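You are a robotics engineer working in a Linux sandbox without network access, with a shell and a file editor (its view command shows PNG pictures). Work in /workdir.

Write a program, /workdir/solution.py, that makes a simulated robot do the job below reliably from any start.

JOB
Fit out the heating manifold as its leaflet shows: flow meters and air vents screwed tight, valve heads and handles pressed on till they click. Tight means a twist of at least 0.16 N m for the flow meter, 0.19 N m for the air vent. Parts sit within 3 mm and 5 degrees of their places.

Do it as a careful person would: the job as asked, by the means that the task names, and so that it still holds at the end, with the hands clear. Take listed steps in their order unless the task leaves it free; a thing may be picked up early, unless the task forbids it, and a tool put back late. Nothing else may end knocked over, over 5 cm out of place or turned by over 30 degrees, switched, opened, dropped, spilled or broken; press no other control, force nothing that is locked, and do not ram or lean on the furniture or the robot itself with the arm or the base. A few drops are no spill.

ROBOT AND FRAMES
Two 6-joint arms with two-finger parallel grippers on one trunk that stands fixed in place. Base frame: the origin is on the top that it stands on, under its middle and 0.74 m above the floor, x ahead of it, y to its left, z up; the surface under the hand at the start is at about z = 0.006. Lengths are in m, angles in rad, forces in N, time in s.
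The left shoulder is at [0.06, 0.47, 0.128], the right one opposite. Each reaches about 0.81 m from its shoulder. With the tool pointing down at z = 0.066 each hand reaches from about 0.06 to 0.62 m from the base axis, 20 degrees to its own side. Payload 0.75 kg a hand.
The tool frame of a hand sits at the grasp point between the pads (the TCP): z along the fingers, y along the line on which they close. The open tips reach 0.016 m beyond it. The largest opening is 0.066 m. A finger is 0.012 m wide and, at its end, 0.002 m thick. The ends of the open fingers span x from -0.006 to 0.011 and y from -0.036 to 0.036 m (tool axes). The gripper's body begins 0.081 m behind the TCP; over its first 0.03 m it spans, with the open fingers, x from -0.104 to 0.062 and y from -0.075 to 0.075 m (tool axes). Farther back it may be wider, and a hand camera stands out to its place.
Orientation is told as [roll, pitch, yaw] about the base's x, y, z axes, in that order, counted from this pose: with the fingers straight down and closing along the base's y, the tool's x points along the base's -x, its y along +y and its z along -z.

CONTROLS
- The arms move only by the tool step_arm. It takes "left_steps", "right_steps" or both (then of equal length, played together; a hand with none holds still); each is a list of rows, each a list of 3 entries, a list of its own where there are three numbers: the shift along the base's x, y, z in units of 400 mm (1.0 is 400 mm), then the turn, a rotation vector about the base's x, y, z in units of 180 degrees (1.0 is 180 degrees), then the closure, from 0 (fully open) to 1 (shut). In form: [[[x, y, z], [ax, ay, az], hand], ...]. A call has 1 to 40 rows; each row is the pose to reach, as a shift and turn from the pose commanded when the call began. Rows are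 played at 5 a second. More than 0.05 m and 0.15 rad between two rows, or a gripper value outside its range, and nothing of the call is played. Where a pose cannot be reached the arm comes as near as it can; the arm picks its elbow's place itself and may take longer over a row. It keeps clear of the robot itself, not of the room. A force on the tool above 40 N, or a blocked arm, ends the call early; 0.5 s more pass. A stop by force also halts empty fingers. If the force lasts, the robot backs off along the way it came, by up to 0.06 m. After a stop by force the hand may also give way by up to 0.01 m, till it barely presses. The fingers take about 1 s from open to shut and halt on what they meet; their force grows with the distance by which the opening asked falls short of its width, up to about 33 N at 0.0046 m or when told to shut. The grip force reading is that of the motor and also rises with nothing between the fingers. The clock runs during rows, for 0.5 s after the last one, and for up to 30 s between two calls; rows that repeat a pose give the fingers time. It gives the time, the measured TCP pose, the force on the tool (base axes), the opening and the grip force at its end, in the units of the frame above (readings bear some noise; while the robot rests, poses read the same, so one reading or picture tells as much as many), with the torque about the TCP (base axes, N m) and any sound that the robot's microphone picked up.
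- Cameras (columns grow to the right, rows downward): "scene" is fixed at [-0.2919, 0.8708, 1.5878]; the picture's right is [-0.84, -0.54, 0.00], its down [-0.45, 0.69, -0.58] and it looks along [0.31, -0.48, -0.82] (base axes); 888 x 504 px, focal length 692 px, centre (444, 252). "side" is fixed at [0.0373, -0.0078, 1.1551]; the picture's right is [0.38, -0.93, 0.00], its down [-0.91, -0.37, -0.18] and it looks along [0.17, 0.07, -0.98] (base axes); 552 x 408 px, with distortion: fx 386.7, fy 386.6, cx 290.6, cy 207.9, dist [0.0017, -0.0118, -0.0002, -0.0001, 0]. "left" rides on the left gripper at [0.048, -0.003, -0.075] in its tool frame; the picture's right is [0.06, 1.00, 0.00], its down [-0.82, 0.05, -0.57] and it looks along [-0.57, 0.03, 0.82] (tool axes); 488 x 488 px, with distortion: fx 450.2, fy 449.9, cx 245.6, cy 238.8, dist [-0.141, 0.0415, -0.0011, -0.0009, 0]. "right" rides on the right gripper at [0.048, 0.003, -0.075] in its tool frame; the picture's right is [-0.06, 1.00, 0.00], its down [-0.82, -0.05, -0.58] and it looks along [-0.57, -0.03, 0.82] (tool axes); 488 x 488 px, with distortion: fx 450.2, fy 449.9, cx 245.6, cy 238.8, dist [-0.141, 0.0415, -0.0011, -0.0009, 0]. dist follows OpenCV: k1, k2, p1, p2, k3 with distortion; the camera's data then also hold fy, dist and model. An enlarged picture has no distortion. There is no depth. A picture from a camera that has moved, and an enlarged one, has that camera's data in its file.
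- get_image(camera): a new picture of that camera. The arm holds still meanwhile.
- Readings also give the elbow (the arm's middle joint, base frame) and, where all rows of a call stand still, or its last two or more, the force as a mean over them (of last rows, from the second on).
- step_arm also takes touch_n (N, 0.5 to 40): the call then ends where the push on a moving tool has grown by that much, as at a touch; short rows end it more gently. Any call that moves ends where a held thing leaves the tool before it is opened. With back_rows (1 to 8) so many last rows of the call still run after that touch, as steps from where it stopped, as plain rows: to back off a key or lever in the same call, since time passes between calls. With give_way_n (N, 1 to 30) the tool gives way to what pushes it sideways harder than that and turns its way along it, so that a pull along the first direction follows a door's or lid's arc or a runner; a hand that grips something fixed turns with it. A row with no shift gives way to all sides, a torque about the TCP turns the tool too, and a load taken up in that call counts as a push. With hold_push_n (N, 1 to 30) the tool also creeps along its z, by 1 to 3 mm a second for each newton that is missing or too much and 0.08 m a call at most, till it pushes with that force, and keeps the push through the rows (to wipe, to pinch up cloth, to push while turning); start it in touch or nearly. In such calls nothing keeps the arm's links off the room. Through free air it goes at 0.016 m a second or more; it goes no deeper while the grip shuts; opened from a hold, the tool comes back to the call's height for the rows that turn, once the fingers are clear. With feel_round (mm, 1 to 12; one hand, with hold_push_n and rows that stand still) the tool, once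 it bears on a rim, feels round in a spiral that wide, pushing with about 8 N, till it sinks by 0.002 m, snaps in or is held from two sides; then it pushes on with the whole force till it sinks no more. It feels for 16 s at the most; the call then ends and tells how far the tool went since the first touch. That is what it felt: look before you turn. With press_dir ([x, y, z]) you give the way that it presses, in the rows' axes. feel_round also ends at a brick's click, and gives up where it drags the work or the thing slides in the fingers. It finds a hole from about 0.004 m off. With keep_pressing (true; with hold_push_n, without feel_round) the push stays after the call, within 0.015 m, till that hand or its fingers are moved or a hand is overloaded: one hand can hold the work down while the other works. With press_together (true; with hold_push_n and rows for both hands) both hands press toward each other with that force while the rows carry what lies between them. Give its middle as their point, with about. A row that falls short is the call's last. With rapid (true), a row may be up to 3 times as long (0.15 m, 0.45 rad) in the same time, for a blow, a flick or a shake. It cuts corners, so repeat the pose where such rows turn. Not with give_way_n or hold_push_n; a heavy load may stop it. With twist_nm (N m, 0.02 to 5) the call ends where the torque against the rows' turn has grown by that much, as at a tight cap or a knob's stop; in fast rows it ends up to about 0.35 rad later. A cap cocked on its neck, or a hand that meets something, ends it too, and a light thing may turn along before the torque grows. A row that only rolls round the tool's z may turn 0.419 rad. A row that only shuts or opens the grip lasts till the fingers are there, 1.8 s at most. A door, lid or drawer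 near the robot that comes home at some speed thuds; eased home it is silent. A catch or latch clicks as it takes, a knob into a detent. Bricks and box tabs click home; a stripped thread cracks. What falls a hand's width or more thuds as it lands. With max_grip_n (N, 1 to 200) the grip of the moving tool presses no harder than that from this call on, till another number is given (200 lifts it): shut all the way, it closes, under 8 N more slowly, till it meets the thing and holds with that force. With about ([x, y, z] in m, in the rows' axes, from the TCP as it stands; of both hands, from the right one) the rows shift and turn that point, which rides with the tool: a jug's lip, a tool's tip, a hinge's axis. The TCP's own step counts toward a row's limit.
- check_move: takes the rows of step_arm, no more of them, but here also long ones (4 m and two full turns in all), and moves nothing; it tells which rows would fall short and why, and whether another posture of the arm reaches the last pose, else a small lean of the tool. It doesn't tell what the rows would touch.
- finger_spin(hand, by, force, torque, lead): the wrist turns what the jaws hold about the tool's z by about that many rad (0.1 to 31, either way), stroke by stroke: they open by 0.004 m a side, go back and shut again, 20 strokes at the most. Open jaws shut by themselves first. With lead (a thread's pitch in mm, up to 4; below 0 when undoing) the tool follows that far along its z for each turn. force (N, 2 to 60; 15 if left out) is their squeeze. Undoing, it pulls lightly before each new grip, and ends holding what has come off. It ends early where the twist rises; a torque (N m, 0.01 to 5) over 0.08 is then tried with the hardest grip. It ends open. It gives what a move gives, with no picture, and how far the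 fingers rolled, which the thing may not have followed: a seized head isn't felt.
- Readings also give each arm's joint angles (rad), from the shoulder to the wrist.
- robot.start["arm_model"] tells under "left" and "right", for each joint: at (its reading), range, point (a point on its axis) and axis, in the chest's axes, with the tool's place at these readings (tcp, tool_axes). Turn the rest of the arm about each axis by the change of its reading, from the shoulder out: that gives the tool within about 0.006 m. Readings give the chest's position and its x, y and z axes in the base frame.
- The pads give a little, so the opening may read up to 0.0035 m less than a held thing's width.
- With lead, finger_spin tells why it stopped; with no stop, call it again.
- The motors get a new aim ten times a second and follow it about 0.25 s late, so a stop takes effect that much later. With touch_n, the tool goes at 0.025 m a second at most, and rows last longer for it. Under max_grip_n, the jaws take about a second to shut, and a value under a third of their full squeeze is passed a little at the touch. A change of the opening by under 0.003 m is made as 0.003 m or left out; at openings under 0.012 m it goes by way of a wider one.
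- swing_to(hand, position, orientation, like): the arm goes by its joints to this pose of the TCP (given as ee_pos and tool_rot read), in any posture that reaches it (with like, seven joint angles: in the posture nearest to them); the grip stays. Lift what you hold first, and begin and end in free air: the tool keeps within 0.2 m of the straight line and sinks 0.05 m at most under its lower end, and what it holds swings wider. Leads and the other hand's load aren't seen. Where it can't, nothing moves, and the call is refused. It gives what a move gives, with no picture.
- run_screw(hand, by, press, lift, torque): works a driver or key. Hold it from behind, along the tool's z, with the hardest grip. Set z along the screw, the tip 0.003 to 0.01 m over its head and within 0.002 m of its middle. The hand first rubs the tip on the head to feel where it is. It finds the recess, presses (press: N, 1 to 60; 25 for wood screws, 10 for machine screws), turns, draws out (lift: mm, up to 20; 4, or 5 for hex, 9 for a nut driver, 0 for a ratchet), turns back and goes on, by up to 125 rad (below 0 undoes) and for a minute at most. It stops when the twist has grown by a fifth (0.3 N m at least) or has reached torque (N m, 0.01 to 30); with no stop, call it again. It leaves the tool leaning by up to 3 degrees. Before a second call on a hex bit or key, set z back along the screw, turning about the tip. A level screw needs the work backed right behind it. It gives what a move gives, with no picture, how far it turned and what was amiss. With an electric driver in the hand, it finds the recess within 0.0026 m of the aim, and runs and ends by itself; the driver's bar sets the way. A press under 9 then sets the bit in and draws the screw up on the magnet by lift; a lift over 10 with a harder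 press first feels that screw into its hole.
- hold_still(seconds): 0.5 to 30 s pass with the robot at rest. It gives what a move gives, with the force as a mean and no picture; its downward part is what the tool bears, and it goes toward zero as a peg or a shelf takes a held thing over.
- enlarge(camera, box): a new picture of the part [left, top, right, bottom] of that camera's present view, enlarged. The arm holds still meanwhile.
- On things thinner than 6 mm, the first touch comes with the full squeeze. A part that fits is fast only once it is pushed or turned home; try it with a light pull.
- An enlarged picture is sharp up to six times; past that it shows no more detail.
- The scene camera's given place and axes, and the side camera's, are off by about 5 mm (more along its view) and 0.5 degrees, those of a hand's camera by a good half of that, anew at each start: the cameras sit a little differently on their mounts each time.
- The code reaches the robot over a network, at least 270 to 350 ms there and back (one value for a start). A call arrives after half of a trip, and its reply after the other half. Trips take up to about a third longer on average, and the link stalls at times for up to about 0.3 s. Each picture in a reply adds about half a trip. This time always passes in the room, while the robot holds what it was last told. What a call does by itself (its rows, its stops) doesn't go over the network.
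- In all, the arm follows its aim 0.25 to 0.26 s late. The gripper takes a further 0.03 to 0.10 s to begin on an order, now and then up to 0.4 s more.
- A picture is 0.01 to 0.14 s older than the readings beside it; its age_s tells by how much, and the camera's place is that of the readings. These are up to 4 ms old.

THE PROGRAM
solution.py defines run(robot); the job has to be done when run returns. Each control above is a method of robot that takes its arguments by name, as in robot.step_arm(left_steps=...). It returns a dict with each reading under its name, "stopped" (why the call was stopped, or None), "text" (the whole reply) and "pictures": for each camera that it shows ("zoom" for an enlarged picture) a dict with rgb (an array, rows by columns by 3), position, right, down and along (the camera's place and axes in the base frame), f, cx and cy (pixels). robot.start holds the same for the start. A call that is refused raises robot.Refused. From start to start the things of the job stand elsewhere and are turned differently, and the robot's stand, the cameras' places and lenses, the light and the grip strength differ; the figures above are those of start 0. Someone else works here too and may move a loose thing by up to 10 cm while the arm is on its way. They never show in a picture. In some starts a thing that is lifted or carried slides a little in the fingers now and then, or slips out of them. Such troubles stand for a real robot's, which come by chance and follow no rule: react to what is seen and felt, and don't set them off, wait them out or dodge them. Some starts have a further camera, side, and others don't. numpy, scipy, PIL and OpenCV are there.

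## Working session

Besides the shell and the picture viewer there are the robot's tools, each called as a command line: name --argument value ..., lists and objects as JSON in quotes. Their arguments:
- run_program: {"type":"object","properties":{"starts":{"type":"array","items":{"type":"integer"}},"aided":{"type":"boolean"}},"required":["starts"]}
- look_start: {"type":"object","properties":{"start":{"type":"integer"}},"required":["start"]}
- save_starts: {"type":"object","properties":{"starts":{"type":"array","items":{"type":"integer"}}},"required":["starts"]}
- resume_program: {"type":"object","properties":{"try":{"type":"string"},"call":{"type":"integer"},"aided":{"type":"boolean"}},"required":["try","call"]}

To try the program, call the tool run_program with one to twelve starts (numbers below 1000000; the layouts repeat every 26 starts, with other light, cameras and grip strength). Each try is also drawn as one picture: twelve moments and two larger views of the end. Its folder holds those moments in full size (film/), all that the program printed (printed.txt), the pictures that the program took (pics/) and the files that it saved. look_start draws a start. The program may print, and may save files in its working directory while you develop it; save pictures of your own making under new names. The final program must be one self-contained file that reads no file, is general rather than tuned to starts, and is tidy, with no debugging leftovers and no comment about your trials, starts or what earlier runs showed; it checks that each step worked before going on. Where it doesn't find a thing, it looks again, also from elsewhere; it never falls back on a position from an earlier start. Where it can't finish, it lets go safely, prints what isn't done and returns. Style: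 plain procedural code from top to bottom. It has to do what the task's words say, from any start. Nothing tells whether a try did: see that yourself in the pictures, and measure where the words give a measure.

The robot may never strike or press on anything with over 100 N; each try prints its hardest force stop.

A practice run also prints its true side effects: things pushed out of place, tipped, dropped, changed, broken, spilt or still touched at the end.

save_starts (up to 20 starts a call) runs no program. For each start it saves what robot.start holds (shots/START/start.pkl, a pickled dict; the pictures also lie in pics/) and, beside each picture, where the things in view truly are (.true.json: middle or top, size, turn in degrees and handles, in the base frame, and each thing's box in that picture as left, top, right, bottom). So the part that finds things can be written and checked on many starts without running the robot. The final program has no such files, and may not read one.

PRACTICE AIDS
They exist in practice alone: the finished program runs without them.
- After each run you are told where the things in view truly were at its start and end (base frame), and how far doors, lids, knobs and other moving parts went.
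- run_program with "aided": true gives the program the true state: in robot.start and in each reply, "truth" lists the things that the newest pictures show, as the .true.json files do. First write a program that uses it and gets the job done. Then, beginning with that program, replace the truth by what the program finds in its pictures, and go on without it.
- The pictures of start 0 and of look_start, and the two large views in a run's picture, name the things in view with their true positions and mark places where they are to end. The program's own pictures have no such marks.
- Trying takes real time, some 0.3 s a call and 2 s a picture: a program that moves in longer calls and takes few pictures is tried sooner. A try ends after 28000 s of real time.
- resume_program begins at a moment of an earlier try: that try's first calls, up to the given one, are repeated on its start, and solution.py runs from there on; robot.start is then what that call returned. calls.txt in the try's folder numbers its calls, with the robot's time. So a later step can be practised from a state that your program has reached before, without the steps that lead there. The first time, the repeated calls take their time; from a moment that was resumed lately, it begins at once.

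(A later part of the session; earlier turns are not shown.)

run_program --starts '[5012,5013,5014,5015,5016,5017,5018,5019,5020,5021,5022,5023]'

```text
start 5012: the program ran to its end; ended at 2759 s after 1409 calls; force stops 0; side effects: none; picture: runs/059_start5012/film.png
truly, at the start (base frame, m): flow meter middle [0.246, 0.039, 0.013], turned -69.0 degrees; flow meter middle [0.179, -0.328, 0.013], turned 164.0 degrees; flow meter middle [0.162, -0.066, 0.013], turned 3.0 degrees; flow meter middle [0.205, -0.142, 0.013], turned 117.0 degrees; air vent middle [0.224, -0.053, 0.017], turned -45.0 degrees; air vent middle [0.443, -0.117, 0.016], turned -9.0 degrees; valve head middle [0.174, 0.244, 0.02], turned -12.0 degrees; valve head middle [0.552, 0.253, 0.02], turned -170.0 degrees; valve head middle [0.103, 0.015, 0.02], turned -75.0 degrees; valve head middle [0.322, 0.26, 0.02], turned 93.0 degrees; valve handle middle [0.46, 0.216, 0.008], turned 164.0 degrees; valve handle middle [0.462, 0.116, 0.008], turned 120.0 degrees; manifold leaflet middle [0.616, -0.003, 0.133], turned -92.0 degrees
truly, at the end (base frame, m): flow meter middle [0.39, -0.03, 0.123], turned 22.0 degrees; flow meter middle [0.39, 0.07, 0.123], turned 65.0 degrees; flow meter middle [0.39, -0.08, 0.123], turned -50.0 degrees; flow meter middle [0.39, 0.02, 0.123], turned 26.0 degrees; air vent middle [0.3, -0.14, 0.098], turned 92.0 degrees; air vent middle [0.39, -0.14, 0.132], turned -33.0 degrees; valve head middle [0.3, 0.02, 0.107], turned 56.0 degrees; valve head middle [0.3, -0.03, 0.107], turned 106.0 degrees; valve head middle [0.299, -0.08, 0.107], turned -105.0 degrees; valve head middle [0.3, 0.07, 0.107], turned 110.0 degrees; valve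 handle middle [0.39, 0.13, 0.126], turned -88.0 degrees; valve handle middle [0.3, 0.13, 0.092], turned -90.0 degrees; consumer unit cover middle [0.355, -0.53, 0.013], turned -90.0 degrees; cable grommet middle [0.21, -0.58, 0.023], turned -90.0 degrees; cover screw middle [0.215, -0.495, 0.016], turned -90.0 degrees; cable grommet middle [0.21, -0.64, 0.023], turned -90.0 degrees
One flow meter is tight at 0.29 N m.
One flow meter is tight at 0.31 N m.
One flow meter is tight at 0.26 N m.
One flow meter is tight at 0.30 N m.
One air vent is tight at 0.38 N m.
One air vent is tight at 0.37 N m.
One valve head clicked home.
One valve head clicked home.
One valve head clicked home.
One valve head clicked home.
One red handle clicked home.
One blue handle clicked home.

start 5013: the program ran to its end; ended at 2440 s after 1216 calls; force stops 0; side effects: none; picture: runs/059_start5013/film.png
truly, at the start (base frame, m): flow meter middle [0.161, -0.261, 0.013], turned -37.0 degrees; flow meter middle [0.098, -0.055, 0.013], turned -32.0 degrees; flow meter middle [0.136, -0.16, 0.013], turned -70.0 degrees; flow meter middle [0.222, -0.242, 0.013], turned 87.0 degrees; air vent middle [0.443, -0.304, 0.016], turned 11.0 degrees; air vent middle [0.228, -0.043, 0.016], turned -162.0 degrees; valve head middle [0.251, 0.321, 0.02], turned -46.0 degrees; valve head middle [0.378, 0.299, 0.02], turned 9.0 degrees; valve head middle [0.18, 0.191, 0.02], turned 119.0 degrees; valve head middle [0.236, 0.411, 0.02], turned -125.0 degrees; valve handle middle [0.418, 0.415, 0.008], turned -35.0 degrees; valve handle middle [0.204, 0.095, 0.008], turned 164.0 degrees; manifold leaflet middle [0.535, 0.113, 0.133], turned -89.0 degrees
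truly, at the end (base frame, m): flow meter middle [0.39, 0.02, 0.123], turned -148.0 degrees; flow meter middle [0.39, 0.12, 0.123], turned -85.0 degrees; flow meter middle [0.39, 0.07, 0.123], turned -135.0 degrees; flow meter middle [0.39, -0.03, 0.123], turned -92.0 degrees; air vent middle [0.39, -0.09, 0.132], turned -22.0 degrees; air vent middle [0.3, -0.09, 0.098], turned -76.0 degrees; valve head middle [0.3, -0.03, 0.107], turned -87.0 degrees; valve head middle [0.3, 0.02, 0.107], turned 100.0 degrees; valve head middle [0.3, 0.07, 0.107], turned 69.0 degrees; valve head middle [0.3, 0.12, 0.107], turned 71.0 degrees; valve handle middle [0.39, 0.18, 0.126], turned 90.0 degrees; valve handle middle [0.3, 0.18, 0.092], turned 90.0 degrees; cable grommet middle [0.21, -0.53, 0.023], turned -90.0 degrees; cable grommet middle [0.21, -0.59, 0.023], turned -90.0 degrees; consumer unit cover middle [0.355, -0.48, 0.013], turned -90.0 degrees; cable grommet middle [0.21, -0.65, 0.023], turned -90.0 degrees
One flow meter is tight at 0.29 N m.
One flow meter is tight at 0.28 N m.
One flow meter is tight at 0.31 N m.
The flow meter slipped out of the fingers; looking for it.
One flow meter is tight at 0.28 N m.
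One air vent is tight at 0.31 N m.
One air vent is tight at 0.31 N m.
One valve head clicked home.
One valve head clicked home.
One valve head clicked home.
One valve head clicked home.
One red handle clicked home.
One blue handle clicked home.

start 5014: the program ran to its end; ended at 2776 s after 1391 calls; force stops 0; side effects: none; picture: runs/059_start5014/film.png
truly, at the start (base frame, m): flow meter middle [0.151, -0.09, 0.013], turned -9.0 degrees; flow meter middle [0.51, -0.25, 0.013], turned 57.0 degrees; flow meter middle [0.416, -0.374, 0.013], turned 105.0 degrees; flow meter middle [0.504, -0.314, 0.013], turned 142.0 degrees; air vent middle [0.238, -0.167, 0.016], turned 128.0 degrees; air vent middle [0.49, -0.099, 0.016], turned -15.0 degrees; valve head middle [0.188, 0.046, 0.02], turned -13.0 degrees; valve head middle [0.348, 0.363, 0.02], turned -56.0 degrees; valve head middle [0.167, 0.264, 0.02], turned -72.0 degrees; valve head middle [0.173, 0.125, 0.02], turned 108.0 degrees; valve handle middle [0.108, 0.355, 0.008], turned -178.0 degrees; valve handle middle [0.384, 0.239, 0.008], turned -85.0 degrees; manifold leaflet middle [0.601, 0.021, 0.133], turned -89.0 degrees; consumer unit cover middle [0.355, -0.53, 0.013], turned -90.0 degrees
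truly, at the end (base frame, m): flow meter middle [0.39, -0.08, 0.123], turned -45.0 degrees; flow meter middle [0.39, 0.02, 0.123], turned -43.0 degrees; flow meter middle [0.39, 0.07, 0.123], turned 128.0 degrees; flow meter middle [0.39, -0.03, 0.123], turned -74.0 degrees; air vent middle [0.3, -0.14, 0.098], turned -47.0 degrees; air vent middle [0.39, -0.14, 0.132], turned -169.0 degrees; valve head middle [0.3, -0.08, 0.107], turned -82.0 degrees; valve head middle [0.3, 0.02, 0.107], turned 90.0 degrees; valve head middle [0.3, -0.03, 0.107], turned 79.0 degrees; valve head middle [0.3, 0.07, 0.107], turned 59.0 degrees; valve handle middle [0.39, 0.13, 0.126], turned -90.0 degrees; valve handle middle [0.3, 0.13, 0.092], turned -90.0 degrees; consumer unit cover middle [0.355, -0.53, 0.013], turned -90.0 degrees; cable grommet middle [0.21, -0.58, 0.023], turned -90.0 degrees; cable grommet middle [0.21, -0.64, 0.023], turned -90.0 degrees; cable grommet middle [0.21, -0.7, 0.023], turned -90.0 degrees
One flow meter is tight at 0.28 N m.
The flow meter slipped out of the fingers; looking for it.
One flow meter is tight at 0.30 N m.
One flow meter is tight at 0.31 N m.
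One flow meter is tight at 0.28 N m.
One air vent is tight at 0.32 N m.
One air vent is tight at 0.36 N m.
One valve head clicked home.
One valve head clicked home.
One valve head clicked home.
One valve head clicked home.
One red handle clicked home.
One blue handle clicked home.

start 5015: the program ran to its end; ended at 2520 s after 1309 calls; force stops 0; side effects: none; picture: runs/059_start5015/film.png
truly, at the start (base frame, m): flow meter middle [0.413, -0.089, 0.015], turned -113.0 degrees; flow meter middle [0.088, -0.138, 0.013], turned 29.0 degrees; flow meter middle [0.23, 0.164, 0.013], turned 99.0 degrees; flow meter middle [0.213, -0.123, 0.013], turned 49.0 degrees; air vent middle [0.459, -0.032, 0.017], turned -7.0 degrees; air vent middle [0.472, 0.055, 0.017], turned -164.0 degrees; valve head middle [0.288, 0.435, 0.02], turned 43.0 degrees; valve head middle [0.186, 0.065, 0.02], turned 69.0 degrees; valve head middle [0.363, 0.36, 0.02], turned 8.0 degrees; valve head middle [0.47, 0.382, 0.02], turned -116.0 degrees; valve handle middle [0.078, 0.26, 0.008], turned 41.0 degrees; valve handle middle [0.202, 0.224, 0.008], turned 6.0 degrees; cable grommet middle [0.21, -0.48, 0.023], turned -90.0 degrees; consumer unit cover middle [0.355, -0.43, 0.013], turned -90.0 degrees; cable grommet middle [0.21, -0.54, 0.023], turned -90.0 degrees; cable grommet middle [0.21, -0.6, 0.023], turned -90.0 degrees
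truly, at the end (base frame, m): flow meter middle [0.39, 0.07, 0.123], turned -88.0 degrees; flow meter middle [0.39, 0.12, 0.123], turned -135.0 degrees; flow meter middle [0.39, 0.17, 0.123], turned -174.0 degrees; flow meter middle [0.39, 0.02, 0.123], turned -42.0 degrees; air vent middle [0.3, -0.04, 0.098], turned -52.0 degrees; air vent middle [0.39, -0.04, 0.132], turned 156.0 degrees; valve head middle [0.3, 0.12, 0.107], turned -109.0 degrees; valve head middle [0.3, 0.07, 0.107], turned -71.0 degrees; valve head middle [0.3, 0.02, 0.107], turned -97.0 degrees; valve head middle [0.3, 0.17, 0.107], turned -108.0 degrees; valve handle middle [0.39, 0.23, 0.126], turned -90.0 degrees; valve handle middle [0.3, 0.23, 0.092], turned -91.0 degrees; cable grommet middle [0.21, -0.54, 0.023], turned -90.0 degrees; cable grommet middle [0.21, -0.6, 0.023], turned -90.0 degrees; cable grommet middle [0.21, -0.48, 0.023], turned -90.0 degrees; consumer unit cover middle [0.355, -0.43, 0.013], turned -90.0 degrees
One flow meter is tight at 0.28 N m.
One flow meter is tight at 0.27 N m.
One flow meter is tight at 0.30 N m.
One flow meter is tight at 0.26 N m.
One air vent is tight at 0.45 N m.
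One air vent is tight at 0.35 N m.
One valve head clicked home.
One valve head clicked home.
One valve head clicked home.
One valve head clicked home.
One red handle clicked home.
One blue handle clicked home.

start 5016: the program ran to its end; ended at 2670 s after 1367 calls; force stops 10, the hardest at 59 N; side effects: none; picture: runs/059_start5016/film.png
truly, at the start (base frame, m): flow meter middle [0.469, -0.189, 0.013], turned 173.0 degrees; flow meter middle [0.209, -0.016, 0.013], turned 36.0 degrees; flow meter middle [0.208, -0.297, 0.013], turned -114.0 degrees; flow meter middle [0.351, -0.355, 0.013], turned 153.0 degrees; air vent middle [0.192, -0.216, 0.017], turned -74.0 degrees; air vent middle [0.462, 0.011, 0.016], turned 62.0 degrees; valve head middle [0.084, 0.274, 0.02], turned -115.0 degrees; valve head middle [0.353, 0.239, 0.02], turned 163.0 degrees; valve head middle [0.498, 0.289, 0.02], turned 95.0 degrees; valve head middle [0.254, 0.263, 0.02], turned 157.0 degrees; valve handle middle [0.094, 0.162, 0.008], turned 121.0 degrees; valve handle middle [0.439, 0.366, 0.008], turned -17.0 degrees; manifold leaflet middle [0.62, -0.005, 0.133], turned -91.0 degrees
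truly, at the end (base frame, m): flow meter middle [0.39, -0.08, 0.123], turned 169.0 degrees; flow meter middle [0.39, -0.03, 0.123], turned -110.0 degrees; flow meter middle [0.39, 0.07, 0.123], turned 177.0 degrees; flow meter middle [0.39, 0.02, 0.123], turned -88.0 degrees; air vent middle [0.39, -0.14, 0.132], turned -32.0 degrees; air vent middle [0.3, -0.14, 0.098], turned 147.0 degrees; valve head middle [0.3, -0.08, 0.107], turned -135.0 degrees; valve head middle [0.3, -0.03, 0.107], turned 82.0 degrees; valve head middle [0.3, 0.07, 0.107], turned 60.0 degrees; valve head middle [0.3, 0.02, 0.107], turned 110.0 degrees; valve handle middle [0.39, 0.13, 0.126], turned -90.0 degrees; valve handle middle [0.3, 0.13, 0.092], turned 90.0 degrees; consumer unit cover middle [0.355, -0.53, 0.013], turned -90.0 degrees; cable grommet middle [0.21, -0.58, 0.023], turned -90.0 degrees; cable grommet middle [0.21, -0.64, 0.023], turned -90.0 degrees; cable grommet middle [0.21, -0.7, 0.023], turned -90.0 degrees
One flow meter is tight at 0.30 N m.
The flow meter slipped out of the fingers; looking for it.
One flow meter is tight at 0.29 N m.
One flow meter is tight at 0.26 N m.
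One flow meter is tight at 0.29 N m.
One air vent is tight at 0.32 N m.
One air vent is tight at 0.32 N m.
One valve head clicked home.
One valve head clicked home.
One valve head clicked home.
One valve head clicked home.
One red handle clicked home.
One blue handle clicked home.

start 5017: the program ran to its end; ended at 2644 s after 1349 calls; force stops 0; side effects: none; picture: runs/059_start5017/film.png
truly, at the start (base frame, m): flow meter middle [0.312, -0.187, 0.013], turned 168.0 degrees; flow meter middle [0.5, -0.311, 0.013], turned -102.0 degrees; flow meter middle [0.153, -0.33, 0.013], turned 70.0 degrees; flow meter middle [0.157, 0.013, 0.013], turned -115.0 degrees; air vent middle [0.08, -0.29, 0.017], turned -175.0 degrees; air vent middle [0.166, -0.221, 0.016], turned 144.0 degrees; valve head middle [0.308, 0.424, 0.02], turned 23.0 degrees; valve head middle [0.229, 0.081, 0.02], turned -99.0 degrees; valve head middle [0.463, 0.081, 0.02], turned 91.0 degrees; valve head middle [0.283, 0.319, 0.02], turned 122.0 degrees; valve handle middle [0.23, 0.214, 0.008], turned 72.0 degrees; valve handle middle [0.484, 0.228, 0.008], turned 10.0 degrees; manifold leaflet middle [0.625, -0.039, 0.133], turned -90.0 degrees
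truly, at the end (base frame, m): flow meter middle [0.39, 0.07, 0.123], turned 48.0 degrees; flow meter middle [0.39, -0.03, 0.123], turned 154.0 degrees; flow meter middle [0.39, -0.08, 0.123], turned -94.0 degrees; flow meter middle [0.39, 0.02, 0.123], turned -134.0 degrees; air vent middle [0.3, -0.14, 0.098], turned -21.0 degrees; air vent middle [0.39, -0.14, 0.132], turned -32.0 degrees; valve head middle [0.3, 0.02, 0.107], turned 110.0 degrees; valve head middle [0.3, 0.07, 0.107], turned 99.0 degrees; valve head middle [0.3, -0.08, 0.107], turned 8.0 degrees; valve head middle [0.3, -0.031, 0.107], turned 99.0 degrees; valve handle middle [0.39, 0.13, 0.126], turned 90.0 degrees; valve handle middle [0.3, 0.13, 0.092], turned 91.0 degrees; cable grommet middle [0.21, -0.58, 0.023], turned -90.0 degrees; consumer unit cover middle [0.355, -0.53, 0.013], turned -90.0 degrees; cable grommet middle [0.21, -0.64, 0.023], turned -90.0 degrees; cable grommet middle [0.21, -0.7, 0.023], turned -90.0 degrees
The valve head slipped out of the fingers; looking for it.
One flow meter is tight at 0.26 N m.
One flow meter is tight at 0.30 N m.
One flow meter is tight at 0.28 N m.
One flow meter is tight at 0.29 N m.
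One air vent is tight at 0.33 N m.
One air vent is tight at 0.31 N m.
One valve head clicked home.
One valve head clicked home.
One valve head clicked home.
One valve head clicked home.
One red handle clicked home.
One blue handle clicked home.

start 5018: the program ran to its end; ended at 2577 s after 1324 calls; force stops 0; side effects: none; picture: runs/059_start5018/film.png
truly, at the start (base frame, m): flow meter middle [0.469, -0.252, 0.013], turned 133.0 degrees; flow meter middle [0.395, -0.192, 0.013], turned -109.0 degrees; flow meter middle [0.238, -0.144, 0.013], turned -133.0 degrees; flow meter middle [0.108, -0.102, 0.013], turned 80.0 degrees; air vent middle [0.285, -0.368, 0.017], turned -30.0 degrees; air vent middle [0.435, -0.311, 0.016], turned -176.0 degrees; valve head middle [0.471, 0.096, 0.02], turned -96.0 degrees; valve head middle [0.342, 0.226, 0.02], turned 71.0 degrees; valve head middle [0.219, 0.135, 0.02], turned 137.0 degrees; valve head middle [0.51, 0.347, 0.02], turned -115.0 degrees; valve handle middle [0.129, 0.156, 0.008], turned 93.0 degrees; valve handle middle [0.248, 0.021, 0.008], turned 103.0 degrees; manifold leaflet middle [0.614, 0.005, 0.133], turned -90.0 degrees
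truly, at the end (base frame, m): flow meter middle [0.39, -0.03, 0.123], turned -56.0 degrees; flow meter middle [0.39, 0.07, 0.123], turned -103.0 degrees; flow meter middle [0.39, -0.08, 0.123], turned -82.0 degrees; flow meter middle [0.39, 0.02, 0.123], turned 56.0 degrees; air vent middle [0.39, -0.14, 0.132], turned -106.0 degrees; air vent middle [0.3, -0.14, 0.098], turned -57.0 degrees; valve head middle [0.3, 0.07, 0.107], turned 58.0 degrees; valve head middle [0.3, -0.03, 0.107], turned 81.0 degrees; valve head middle [0.3, -0.08, 0.107], turned 9.0 degrees; valve head middle [0.3, 0.02, 0.107], turned 86.0 degrees; valve handle middle [0.39, 0.13, 0.126], turned -89.0 degrees; valve handle middle [0.3, 0.13, 0.092], turned -91.0 degrees; cable grommet middle [0.21, -0.58, 0.023], turned -90.0 degrees; consumer unit cover middle [0.355, -0.53, 0.013], turned -90.0 degrees; comb busbar middle [0.21, -0.821, 0.021], turned -90.0 degrees
One flow meter is tight at 0.26 N m.
One flow meter is tight at 0.28 N m.
One flow meter is tight at 0.32 N m.
One flow meter is tight at 0.31 N m.
One air vent is tight at 0.32 N m.
The air vent slipped out of the fingers; looking for it.
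One air vent is tight at 0.32 N m.
One valve head clicked home.
One valve head clicked home.
One valve head clicked home.
One valve head clicked home.
One red handle clicked home.
One blue handle clicked home.

start 5019: the program ran to its end; ended at 2605 s after 1338 calls; force stops 0; side effects: none; picture: runs/059_start5019/film.png
truly, at the start (base frame, m): flow meter middle [0.177, -0.243, 0.013], turned -125.0 degrees; flow meter middle [0.212, 0.035, 0.013], turned 89.0 degrees; flow meter middle [0.096, 0.04, 0.013], turned -123.0 degrees; flow meter middle [0.314, -0.262, 0.013], turned -125.0 degrees; air vent middle [0.384, -0.089, 0.016], turned -72.0 degrees; air vent middle [0.479, 0.039, 0.017], turned 170.0 degrees; valve head middle [0.156, 0.14, 0.02], turned 83.0 degrees; valve head middle [0.47, 0.206, 0.02], turned -44.0 degrees; valve head middle [0.179, 0.361, 0.02], turned -1.0 degrees; valve head middle [0.338, 0.351, 0.02], turned 167.0 degrees; valve handle middle [0.075, 0.333, 0.008], turned 93.0 degrees; valve handle middle [0.34, 0.421, 0.008], turned 146.0 degrees; manifold leaflet middle [0.614, 0.105, 0.133], turned -90.0 degrees; cover screw middle [0.215, -0.355, 0.016], turned -90.0 degrees; cover screw middle [0.215, -0.395, 0.016], turned -90.0 degrees; consumer unit cover middle [0.355, -0.43, 0.013], turned -90.0 degrees
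truly, at the end (base frame, m): flow meter middle [0.39, 0.12, 0.123], turned 91.0 degrees; flow meter middle [0.39, 0.07, 0.123], turned 68.0 degrees; flow meter middle [0.39, 0.17, 0.123], turned 105.0 degrees; flow meter middle [0.39, 0.02, 0.123], turned -50.0 degrees; air vent middle [0.39, -0.04, 0.132], turned -104.0 degrees; air vent middle [0.3, -0.04, 0.098], turned 129.0 degrees; valve head middle [0.3, 0.12, 0.107], turned -80.0 degrees; valve head middle [0.3, 0.07, 0.107], turned 79.0 degrees; valve head middle [0.3, 0.02, 0.107], turned -159.0 degrees; valve head middle [0.3, 0.17, 0.107], turned 77.0 degrees; valve handle middle [0.39, 0.23, 0.126], turned -90.0 degrees; valve handle middle [0.3, 0.23, 0.092], turned -90.0 degrees; cable grommet middle [0.21, -0.54, 0.023], turned -90.0 degrees; cable grommet middle [0.21, -0.6, 0.023], turned -90.0 degrees; cable grommet middle [0.21, -0.48, 0.023], turned -90.0 degrees; consumer unit cover middle [0.355, -0.43, 0.013], turned -90.0 degrees
One flow meter is tight at 0.33 N m.
One flow meter is tight at 0.26 N m.
One flow meter is tight at 0.26 N m.
One flow meter is tight at 0.32 N m.
One air vent is tight at 0.32 N m.
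One air vent is tight at 0.32 N m.
One valve head clicked home.
One valve head clicked home.
One valve head clicked home.
One valve head clicked home.
One red handle clicked home.
One blue handle clicked home.

start 5020: the program ran to its end; ended at 2368 s after 1203 calls; force stops 0; side effects: none; picture: runs/059_start5020/film.png
truly, at the start (base frame, m): flow meter middle [0.275, -0.261, 0.013], turned -49.0 degrees; flow meter middle [0.237, -0.022, 0.013], turned -60.0 degrees; flow meter middle [0.203, 0.129, 0.013], turned 5.0 degrees; flow meter middle [0.464, -0.047, 0.013], turned 62.0 degrees; air vent middle [0.174, -0.066, 0.017], turned 139.0 degrees; air vent middle [0.349, 0.067, 0.029], turned -143.0 degrees; valve head middle [0.357, 0.374, 0.02], turned 12.0 degrees; valve head middle [0.19, 0.275, 0.02], turned 77.0 degrees; valve head middle [0.58, 0.467, 0.02], turned 124.0 degrees; valve head middle [0.259, 0.484, 0.02], turned 47.0 degrees; valve handle middle [0.11, 0.161, 0.008], turned 34.0 degrees; valve handle middle [0.223, 0.38, 0.008], turned 163.0 degrees; cable grommet middle [0.21, -0.48, 0.023], turned -90.0 degrees; consumer unit cover middle [0.355, -0.43, 0.013], turned -90.0 degrees; cable grommet middle [0.21, -0.54, 0.023], turned -90.0 degrees; cable grommet middle [0.21, -0.6, 0.023], turned -90.0 degrees
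truly, at the end (base frame, m): flow meter middle [0.39, 0.07, 0.123], turned -87.0 degrees; flow meter middle [0.39, 0.17, 0.123], turned 57.0 degrees; flow meter middle [0.39, 0.12, 0.123], turned 60.0 degrees; flow meter middle [0.39, 0.02, 0.123], turned -33.0 degrees; air vent middle [0.39, -0.04, 0.132], turned -106.0 degrees; air vent middle [0.3, -0.04, 0.098], turned 105.0 degrees; valve head middle [0.3, 0.12, 0.107], turned -120.0 degrees; valve head middle [0.3, 0.17, 0.107], turned 77.0 degrees; valve head middle [0.3, 0.021, 0.107], turned -101.0 degrees; valve head middle [0.3, 0.07, 0.107], turned 107.0 degrees; valve handle middle [0.39, 0.23, 0.126], turned -90.0 degrees; valve handle middle [0.3, 0.23, 0.092], turned -90.0 degrees; cable grommet middle [0.21, -0.54, 0.023], turned -90.0 degrees; cable grommet middle [0.21, -0.6, 0.023], turned -90.0 degrees; cable grommet middle [0.21, -0.48, 0.023], turned -90.0 degrees; consumer unit cover middle [0.355, -0.43, 0.013], turned -90.0 degrees
One flow meter is tight at 0.26 N m.
One flow meter is tight at 0.29 N m.
One flow meter is tight at 0.28 N m.
One flow meter is tight at 0.30 N m.
One air vent is tight at 0.33 N m.
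One air vent is tight at 0.32 N m.
One valve head clicked home.
One valve head clicked home.
One valve head clicked home.
One valve head clicked home.
One red handle clicked home.
One blue handle clicked home.

start 5021: the program ran to its end; ended at 2674 s after 1406 calls; force stops 0; side effects: none; picture: runs/059_start5021/film.png
truly, at the start (base frame, m): flow meter middle [0.334, -0.086, 0.013], turned -172.0 degrees; flow meter middle [0.198, 0.092, 0.013], turned -133.0 degrees; flow meter middle [0.491, 0.204, 0.013], turned -103.0 degrees; flow meter middle [0.384, -0.279, 0.013], turned -173.0 degrees; air vent middle [0.168, -0.125, 0.017], turned -25.0 degrees; air vent middle [0.476, -0.058, 0.016], turned 49.0 degrees; valve head middle [0.345, 0.437, 0.02], turned 129.0 degrees; valve head middle [0.223, 0.268, 0.02], turned 107.0 degrees; valve head middle [0.206, 0.187, 0.02], turned -158.0 degrees; valve head middle [0.228, 0.367, 0.02], turned -79.0 degrees; valve handle middle [0.155, 0.314, 0.008], turned 112.0 degrees; valve handle middle [0.202, -0.045, 0.008], turned 161.0 degrees; manifold leaflet middle [0.622, 0.178, 0.133], turned -89.0 degrees
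truly, at the end (base frame, m): flow meter middle [0.39, 0.02, 0.123], turned -48.0 degrees; flow meter middle [0.39, 0.07, 0.123], turned 134.0 degrees; flow meter middle [0.39, 0.12, 0.123], turned 13.0 degrees; flow meter middle [0.39, 0.17, 0.123], turned 85.0 degrees; air vent middle [0.3, -0.04, 0.098], turned -164.0 degrees; air vent middle [0.39, -0.04, 0.132], turned -93.0 degrees; valve head middle [0.3, 0.17, 0.107], turned -110.0 degrees; valve head middle [0.3, 0.02, 0.107], turned -109.0 degrees; valve head middle [0.3, 0.07, 0.107], turned 81.0 degrees; valve head middle [0.3, 0.12, 0.107], turned 71.0 degrees; valve handle middle [0.39, 0.23, 0.126], turned 91.0 degrees; valve handle middle [0.3, 0.23, 0.092], turned 91.0 degrees; cable grommet middle [0.21, -0.54, 0.023], turned -90.0 degrees; cable grommet middle [0.21, -0.6, 0.023], turned -90.0 degrees; cable grommet middle [0.21, -0.48, 0.023], turned -90.0 degrees; consumer unit cover middle [0.355, -0.43, 0.013], turned -90.0 degrees
One flow meter is tight at 0.30 N m.
One flow meter is tight at 0.29 N m.
One flow meter is tight at 0.27 N m.
One flow meter is tight at 0.29 N m.
One air vent is tight at 0.32 N m.
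One air vent is tight at 0.37 N m.
One valve head clicked home.
One valve head clicked home.
One valve head clicked home.
One valve head clicked home.
One red handle clicked home.
One blue handle clicked home.

start 5022: the program ran to its end; ended at 2523 s after 1253 calls; force stops 0; side effects: none; picture: runs/059_start5022/film.png
truly, at the start (base frame, m): flow meter middle [0.096, -0.085, 0.013], turned -8.0 degrees; flow meter middle [0.297, -0.367, 0.013], turned -92.0 degrees; flow meter middle [0.522, -0.31, 0.013], turned -163.0 degrees; flow meter middle [0.172, -0.161, 0.013], turned 130.0 degrees; air vent middle [0.204, -0.375, 0.016], turned 176.0 degrees; air vent middle [0.445, -0.056, 0.02], turned 36.0 degrees; valve head middle [0.397, 0.272, 0.02], turned 116.0 degrees; valve head middle [0.39, 0.376, 0.02], turned 177.0 degrees; valve head middle [0.191, 0.27, 0.02], turned 45.0 degrees; valve head middle [0.176, 0.134, 0.02], turned 134.0 degrees; valve handle middle [0.062, 0.305, 0.008], turned 66.0 degrees; valve handle middle [0.204, 0.025, 0.008], turned -112.0 degrees; manifold leaflet middle [0.614, 0.011, 0.133], turned -88.0 degrees
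truly, at the end (base frame, m): flow meter middle [0.39, 0.02, 0.123], turned -113.0 degrees; flow meter middle [0.39, -0.03, 0.123], turned -103.0 degrees; flow meter middle [0.39, -0.08, 0.123], turned -50.0 degrees; flow meter middle [0.39, 0.07, 0.123], turned -163.0 degrees; air vent middle [0.3, -0.14, 0.098], turned -75.0 degrees; air vent middle [0.39, -0.14, 0.132], turned -1.0 degrees; valve head middle [0.3, -0.03, 0.107], turned 80.0 degrees; valve head middle [0.3, 0.07, 0.107], turned 60.0 degrees; valve head middle [0.3, -0.08, 0.107], turned -75.0 degrees; valve head middle [0.3, 0.019, 0.107], turned 70.0 degrees; valve handle middle [0.39, 0.13, 0.126], turned -90.0 degrees; valve handle middle [0.3, 0.13, 0.092], turned -90.0 degrees; cable grommet middle [0.21, -0.58, 0.023], turned -90.0 degrees; consumer unit cover middle [0.355, -0.53, 0.013], turned -90.0 degrees; cable grommet middle [0.21, -0.64, 0.023], turned -90.0 degrees; corner glue block middle [0.44, 0.885, 0.153], turned -81.0 degrees
One flow meter is tight at 0.27 N m.
One flow meter is tight at 0.27 N m.
One flow meter is tight at 0.27 N m.
One flow meter is tight at 0.27 N m.
One air vent is tight at 0.34 N m.
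One air vent is tight at 0.34 N m.
One valve head clicked home.
One valve head clicked home.
One valve head clicked home.
One valve head clicked home.
One red handle clicked home.
One blue handle clicked home.

start 5023: the program ran to its end; ended at 2726 s after 1439 calls; force stops 0; side effects: none; picture: runs/059_start5023/film.png
truly, at the start (base frame, m): flow meter middle [0.252, -0.163, 0.013], turned -167.0 degrees; flow meter middle [0.246, -0.05, 0.015], turned 157.0 degrees; flow meter middle [0.463, -0.019, 0.013], turned -106.0 degrees; flow meter middle [0.164, -0.203, 0.013], turned -58.0 degrees; air vent middle [0.342, -0.073, 0.029], turned -104.0 degrees; air vent middle [0.175, -0.043, 0.016], turned 68.0 degrees; valve head middle [0.381, 0.39, 0.02], turned -22.0 degrees; valve head middle [0.409, 0.258, 0.02], turned -89.0 degrees; valve head middle [0.344, 0.3, 0.02], turned -5.0 degrees; valve head middle [0.16, 0.095, 0.02], turned 1.0 degrees; valve handle middle [0.085, 0.258, 0.008], turned 17.0 degrees; valve handle middle [0.259, 0.273, 0.008], turned -162.0 degrees; manifold leaflet middle [0.607, -0.009, 0.133], turned -87.0 degrees
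truly, at the end (base frame, m): flow meter middle [0.39, 0.07, 0.123], turned -146.0 degrees; flow meter middle [0.39, 0.02, 0.123], turned 71.0 degrees; flow meter middle [0.39, -0.03, 0.123], turned -70.0 degrees; flow meter middle [0.39, -0.08, 0.123], turned -41.0 degrees; air vent middle [0.39, -0.14, 0.132], turned -22.0 degrees; air vent middle [0.3, -0.14, 0.098], turned -59.0 degrees; valve head middle [0.3, -0.03, 0.107], turned 81.0 degrees; valve head middle [0.3, 0.07, 0.107], turned 66.0 degrees; valve head middle [0.3, 0.02, 0.107], turned 131.0 degrees; valve head middle [0.3, -0.08, 0.107], turned -82.0 degrees; valve handle middle [0.39, 0.13, 0.126], turned 90.0 degrees; valve handle middle [0.3, 0.13, 0.092], turned 90.0 degrees; consumer unit cover middle [0.355, -0.53, 0.013], turned -90.0 degrees; cable grommet middle [0.21, -0.58, 0.023], turned -90.0 degrees; cable grommet middle [0.21, -0.64, 0.023], turned -90.0 degrees; cable grommet middle [0.21, -0.7, 0.023], turned -90.0 degrees
One flow meter is tight at 0.28 N m.
One flow meter is tight at 0.32 N m.
One flow meter is tight at 0.29 N m.
One flow meter is tight at 0.27 N m.
One air vent is tight at 0.35 N m.
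One air vent is tight at 0.47 N m.
One valve head clicked home.
One valve head clicked home.
One valve head clicked home.
One valve head clicked home.
One red handle clicked home.
One blue handle clicked home.
```

```bash
cd /workdir && md5sum solution.py tmp/final_b.py && ls runs | tail -15 && ls runs/059_start5016 && wc -l runs/059_start5016/calls.txt && cat runs/059_start5016/printed.txt | head -60
```

```text
d1c57d0fa014557dc6f68b46c822ef19  solution.py
d1c57d0fa014557dc6f68b46c822ef19  tmp/final_b.py
058_start5007
058_start5009
058_start5010
059_start5012
059_start5013
059_start5014
059_start5015
059_start5016
059_start5017
059_start5018
059_start5019
059_start5020
059_start5021
059_start5022
059_start5023
calls.txt
film
film.png
pics
printed.txt
solution.py
1367 runs/059_start5016/calls.txt
One flow meter is tight at 0.30 N m.
The flow meter slipped out of the fingers; looking for it.
One flow meter is tight at 0.29 N m.
One flow meter is tight at 0.26 N m.
One flow meter is tight at 0.29 N m.
One air vent is tight at 0.32 N m.
One air vent is tight at 0.32 N m.
One valve head clicked home.
One valve head clicked home.
One valve head clicked home.
One valve head clicked home.
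One red handle clicked home.
One blue handle clicked home.
```

View /workdir/runs/059_start5016/film.png

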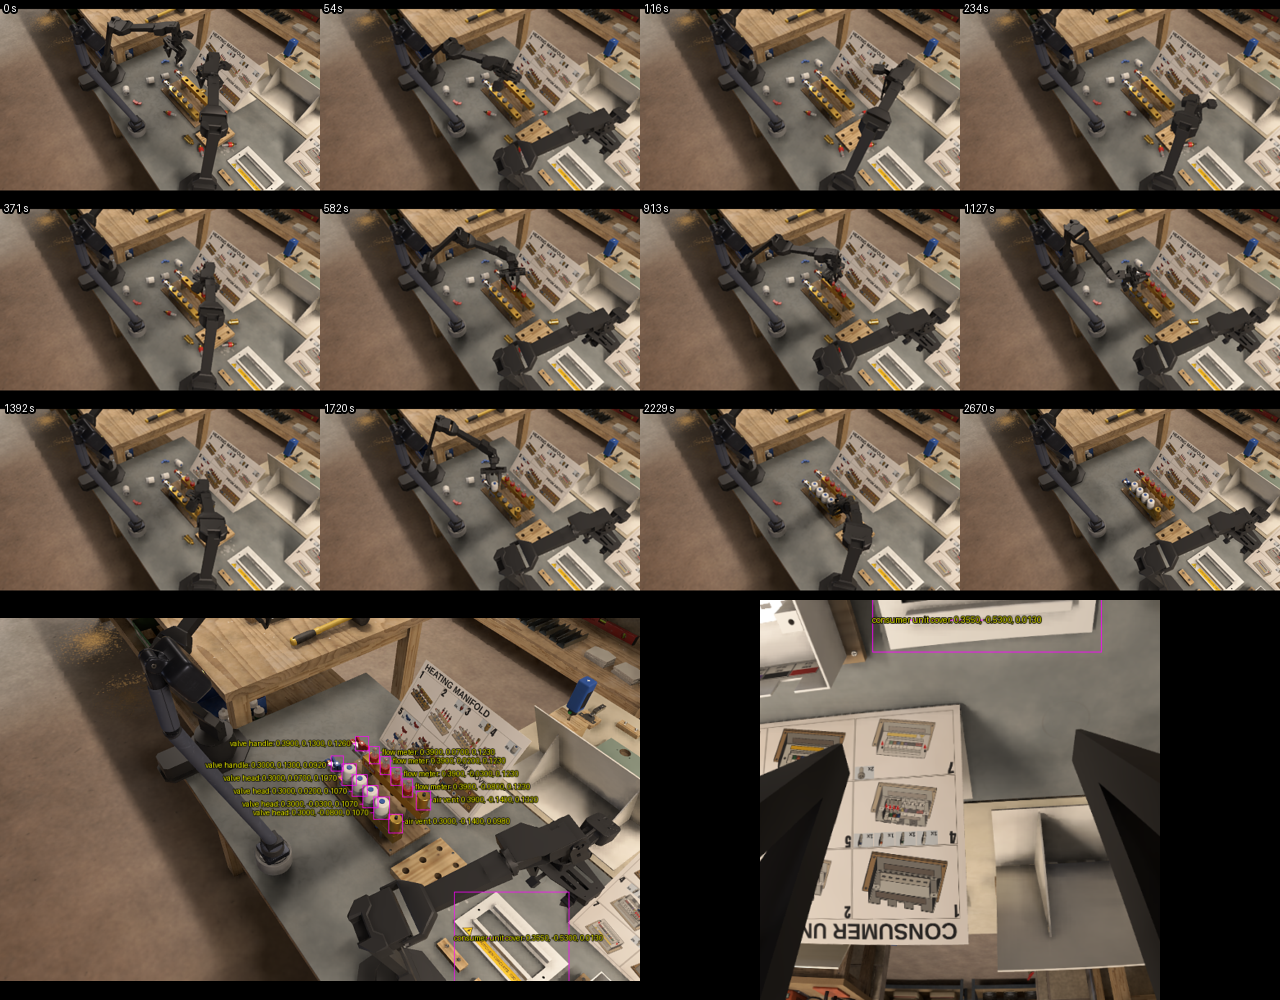

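```bash
cd /workdir && head -20 runs/059_start5016/calls.txt; grep -n -i "stop\|force" runs/059_start5016/calls.txt | head -60; cat tmp/pics.py; ls runs/059_start5016/pics | wc -l
```

```text
1 2.3 s swing_to
2 4.6 s swing_to
3 5.0 s get_image
4 11.5 s step_arm
5 12.9 s hold_still
6 13.2 s get_image
7 20.6 s step_arm
8 22.0 s hold_still
9 22.3 s get_image
10 25.4 s step_arm
11 26.8 s hold_still
12 27.1 s get_image
13 30.1 s step_arm
14 31.4 s hold_still
15 31.7 s get_image
16 36.0 s step_arm
17 37.3 s hold_still
18 37.6 s get_image
19 43.1 s step_arm
20 44.4 s hold_still
import sys,glob,cv2,numpy as np,os
run,a,b,cols=sys.argv[1],int(sys.argv[2]),int(sys.argv[3]),int(sys.argv[4]); h=int(sys.argv[5]) if len(sys.argv)>5 else 400
fs=sorted(glob.glob(f'/workdir/runs/{run}*/pics/*.png'),key=lambda f:int(os.path.basename(f).split('_')[0]))
fs=[f for f in fs if a<=int(os.path.basename(f).split('_')[0])<=b]
ims=[]
for f in fs:
    im=cv2.resize(cv2.imread(f),(h,h),interpolation=cv2.INTER_AREA); cv2.putText(im,os.path.basename(f)[:-4],(4,16),0,0.55,(0,255,255),2); ims.append(im)
while len(ims)%cols: ims.append(np.zeros_like(ims[0]))
cv2.imwrite('/workdir/tmp/a.png',np.vstack([np.hstack(ims[i:i+cols]) for i in range(0,len(ims),cols)]))
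302
```

View /workdir/runs/059_start5023/film.png

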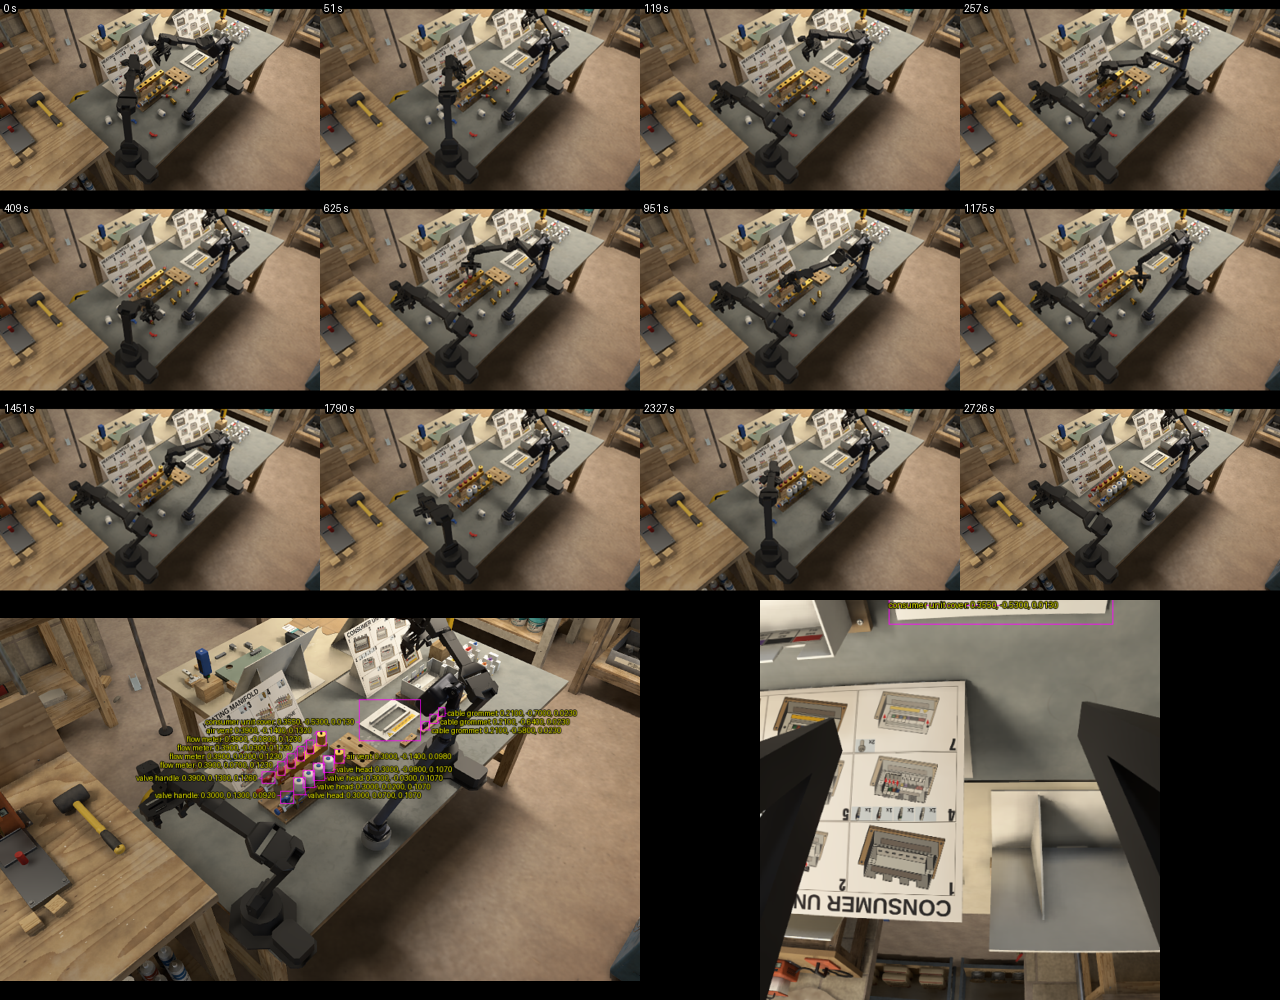

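```bash
cd /workdir && python3 build.py full && wc -l solution.py && cat dev/log.sh dev/raw.sh && cat build.py
```

```text
2192 lines
2192 solution.py
#!/bin/bash
# log.sh RUNPREFIX [from] [to] [pattern-to-drop]
f=$(ls -d /workdir/runs/$1* | head -1)/log.txt
grep -v '  > ' $f | grep -v checkpoint | awk -F'[][]' -v a=${2:-0} -v b=${3:-99999} '$2>=a && $2<=b' | grep -Ev "\] (${4:-sight|gauge})" | sed 's/  */ /g; s/\[ /[/g; s/ \]/]/g' | cut -c1-150 | awk '{k=$1 $2 $3; if (seen[k]++<1 || $2=="found") print}'
#!/bin/bash
f=$(ls -d /workdir/runs/$1* | head -1)/log.txt
grep -v checkpoint $f | awk -F'[][]' -v a=${2:-0} -v b=${3:-99999} '$2>=a && $2<=b' | sed 's/  */ /g; s/\[ /[/g; s/ \]/]/g' | cut -c1-${4:-170} | awk '{k=$1 $2 $3; if (seen[k]++<2) print}'
"""build.py [exp]: concatenates src into solution.py; with a name, appends the dev harness and exp/NAME.py"""
import glob,sys,re
core=''.join(open(f).read() for f in sorted(glob.glob('/workdir/src/[a-w]_*.py')))
if len(sys.argv)>1:
    out=core+open('/workdir/src/x_dev.py').read()+''.join(open(f'/workdir/exp/{n}.py').read() for n in sys.argv[1:])
else:
    out=''.join(l for l in core.splitlines(True) if not re.match(r'\s*(note|checkpoint)\(',l)).rstrip()+'\n'
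open('/workdir/solution.py','w').write(out); compile(out,'solution.py','exec'); print(len(out.splitlines()),'lines')
```

run_program --starts '[5016]'

```text
start 5016: the program ran to its end; ended at 2771 s after 1454 calls; force stops 0; side effects: none; picture: runs/060_start5016/film.png
truly, at the start (base frame, m): flow meter middle [0.469, -0.189, 0.013], turned 173.0 degrees; flow meter middle [0.209, -0.016, 0.013], turned 36.0 degrees; flow meter middle [0.208, -0.297, 0.013], turned -114.0 degrees; flow meter middle [0.351, -0.355, 0.013], turned 153.0 degrees; air vent middle [0.192, -0.216, 0.017], turned -74.0 degrees; air vent middle [0.462, 0.011, 0.016], turned 62.0 degrees; valve head middle [0.084, 0.274, 0.02], turned -115.0 degrees; valve head middle [0.353, 0.239, 0.02], turned 163.0 degrees; valve head middle [0.498, 0.289, 0.02], turned 95.0 degrees; valve head middle [0.254, 0.263, 0.02], turned 157.0 degrees; valve handle middle [0.094, 0.162, 0.008], turned 121.0 degrees; valve handle middle [0.439, 0.366, 0.008], turned -17.0 degrees; manifold leaflet middle [0.62, -0.005, 0.133], turned -91.0 degrees
truly, at the end (base frame, m): flow meter middle [0.39, -0.03, 0.123], turned -66.0 degrees; flow meter middle [0.39, -0.08, 0.123], turned 90.0 degrees; flow meter middle [0.39, 0.07, 0.123], turned -139.0 degrees; flow meter middle [0.39, 0.02, 0.123], turned -73.0 degrees; air vent middle [0.39, -0.14, 0.132], turned -37.0 degrees; air vent middle [0.3, -0.14, 0.098], turned 142.0 degrees; valve head middle [0.3, -0.079, 0.107], turned -113.0 degrees; valve head middle [0.3, -0.03, 0.107], turned 80.0 degrees; valve head middle [0.3, 0.07, 0.107], turned 65.0 degrees; valve head middle [0.3, 0.02, 0.107], turned 101.0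 degrees; valve handle middle [0.39, 0.13, 0.126], turned 90.0 degrees; valve handle middle [0.3, 0.13, 0.092], turned 90.0 degrees; consumer unit cover middle [0.355, -0.53, 0.013], turned -90.0 degrees; cable grommet middle [0.21, -0.58, 0.023], turned -90.0 degrees; cable grommet middle [0.21, -0.64, 0.023], turned -90.0 degrees; cable grommet middle [0.21, -0.7, 0.023], turned -90.0 degrees
One flow meter is tight at 0.26 N m.
One flow meter is tight at 0.26 N m.
One flow meter is tight at 0.27 N m.
One flow meter is tight at 0.27 N m.
The air vent slipped out of the fingers; looking for it.
One air vent is tight at 0.34 N m.
One air vent is tight at 0.33 N m.
One valve head clicked home.
One valve head clicked home.
One valve head clicked home.
One valve head clicked home.
One red handle clicked home.
One blue handle clicked home.
```

```bash
cd /workdir && cp tmp/final_b.py solution.py && python3 - <<'E'
rows=[l.split() for l in open('runs/059_start5016/calls.txt')]
ab={'step_arm':'s','hold_still':'h','get_image':'i','swing_to':'W','enlarge':'e','check_move':'c','finger_spin':'F'}
line='';t0=0;n0=1;prev=0
for r in rows:
    n=int(r[0]);t=float(r[1]);k=ab.get(r[3],r[3])
    line+=k
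    if n%70==0:
        print(f'{n0:5d} {t0:7.1f}s {line}');line='';t0=t;n0=n+1
print(f'{n0:5d} {t0:7.1f}s {line}')
E
ls runs/059_start5016/pics | head; ls runs/059_start5016/film; cat runs/059_start5016/pics/$(ls runs/059_start5016/pics | grep json | sed -n 10p)
```

```text
    1     0.0s WWishishishishishishishishishishisshishishishishishishishishishisshiss
   71   176.5s shissWssssWssWssssshisshisssssWssshissssssshishisshisssssssWhisssshiss
  141   313.7s sssssssssssssssssssssssssssssssssssssssssssssssssssssssssssshisshisssh
  211   444.4s issssssssWsssshisshisssssssshishisshisssssssssWssWssWssWssWssWssWssWhi
  281   558.3s sWhissshisshissssWssssWhisWhisssssWhisssssWsWsWssWsWsWsWsWsWsshissssss
  351   700.9s sssssssssssssssssssssssssssssssssssssssssshisssssssssssshishisssssWsss
  421   832.6s shisssssssshisshisshissssssssWhissssshisssssssssssssssssssssssssssssss
  491   953.8s sssssssssssssssssssssssssssssssssshissssssssshishisssssssssshissssssss
  561  1091.0s ssshisshishisshissssssssssWhisssshisssssssssssssssssssssssssssssssssss
  631  1218.7s sssssssssssssssssssssshissshissshissssssssWssssssshishisshisssssWhisWh
  701  1364.9s issssshissssssssssssssssssssssssssssssssssssssssssssssssssshissssssssh
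  771  1496.9s ishisshisssssssshisssshissssssssssssssssssssssssssssssssssssssssssssss
  841  1625.3s sssssssshishissshissssssssshishisshisssssWhisWhisssssshisssssWssssssss
  911  1760.7s ssssssshisssssssssshisshisshisssssWhisWhisssssshissssssssWssWsssssssss
  981  1888.5s sshisssssssshishisssssWsssshisssssssshisshisshissssssWhisWhissssshisss
 1051  2036.3s sssssWssWsssssssssssssshisssssssshishissssssWssssshissssssssshisshissh
 1121  2171.3s isssssssssWhisWhissshisshisssssWhisWhisssssshisssssWssssssssssshishish
 1191  2300.7s issshisssssssshishisssssWsssshisssssssshishisshissssssWhisWhisssshisss
 1261  2447.5s sssWsssssssssssshissshishisssssssshishisssssWsssshissssssssshishisshis
 1331  2593.3s ssssWhisssshisssssWsssssssssshissshis
000_left.json
000_left.png
000_right.json
000_right.png
000_scene.json
000_scene.png
000_side.json
000_side.png
003_scene.json
003_scene.png
00_0s.png
01_54s.png
02_116s.png
03_234s.png
04_371s.png
05_582s.png
06_913s.png
07_1127s.png
08_1392s.png
09_1720s.png
10_2229s.png
11_2670s.png
{"position": [0.3435, 0.0644, 0.3602], "right": [-0.7971, 0.6034, 0.021], "down": [0.5971, 0.7827, 0.176], "along": [0.0898, 0.1529, -0.9841], "f": 450.2, "cx": 245.6, "cy": 238.8, "fy": 449.9, "dist": [-0.141, 0.0415, -0.0011, -0.0009, 0], "model": "radial", "age_s": 0.03}
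```

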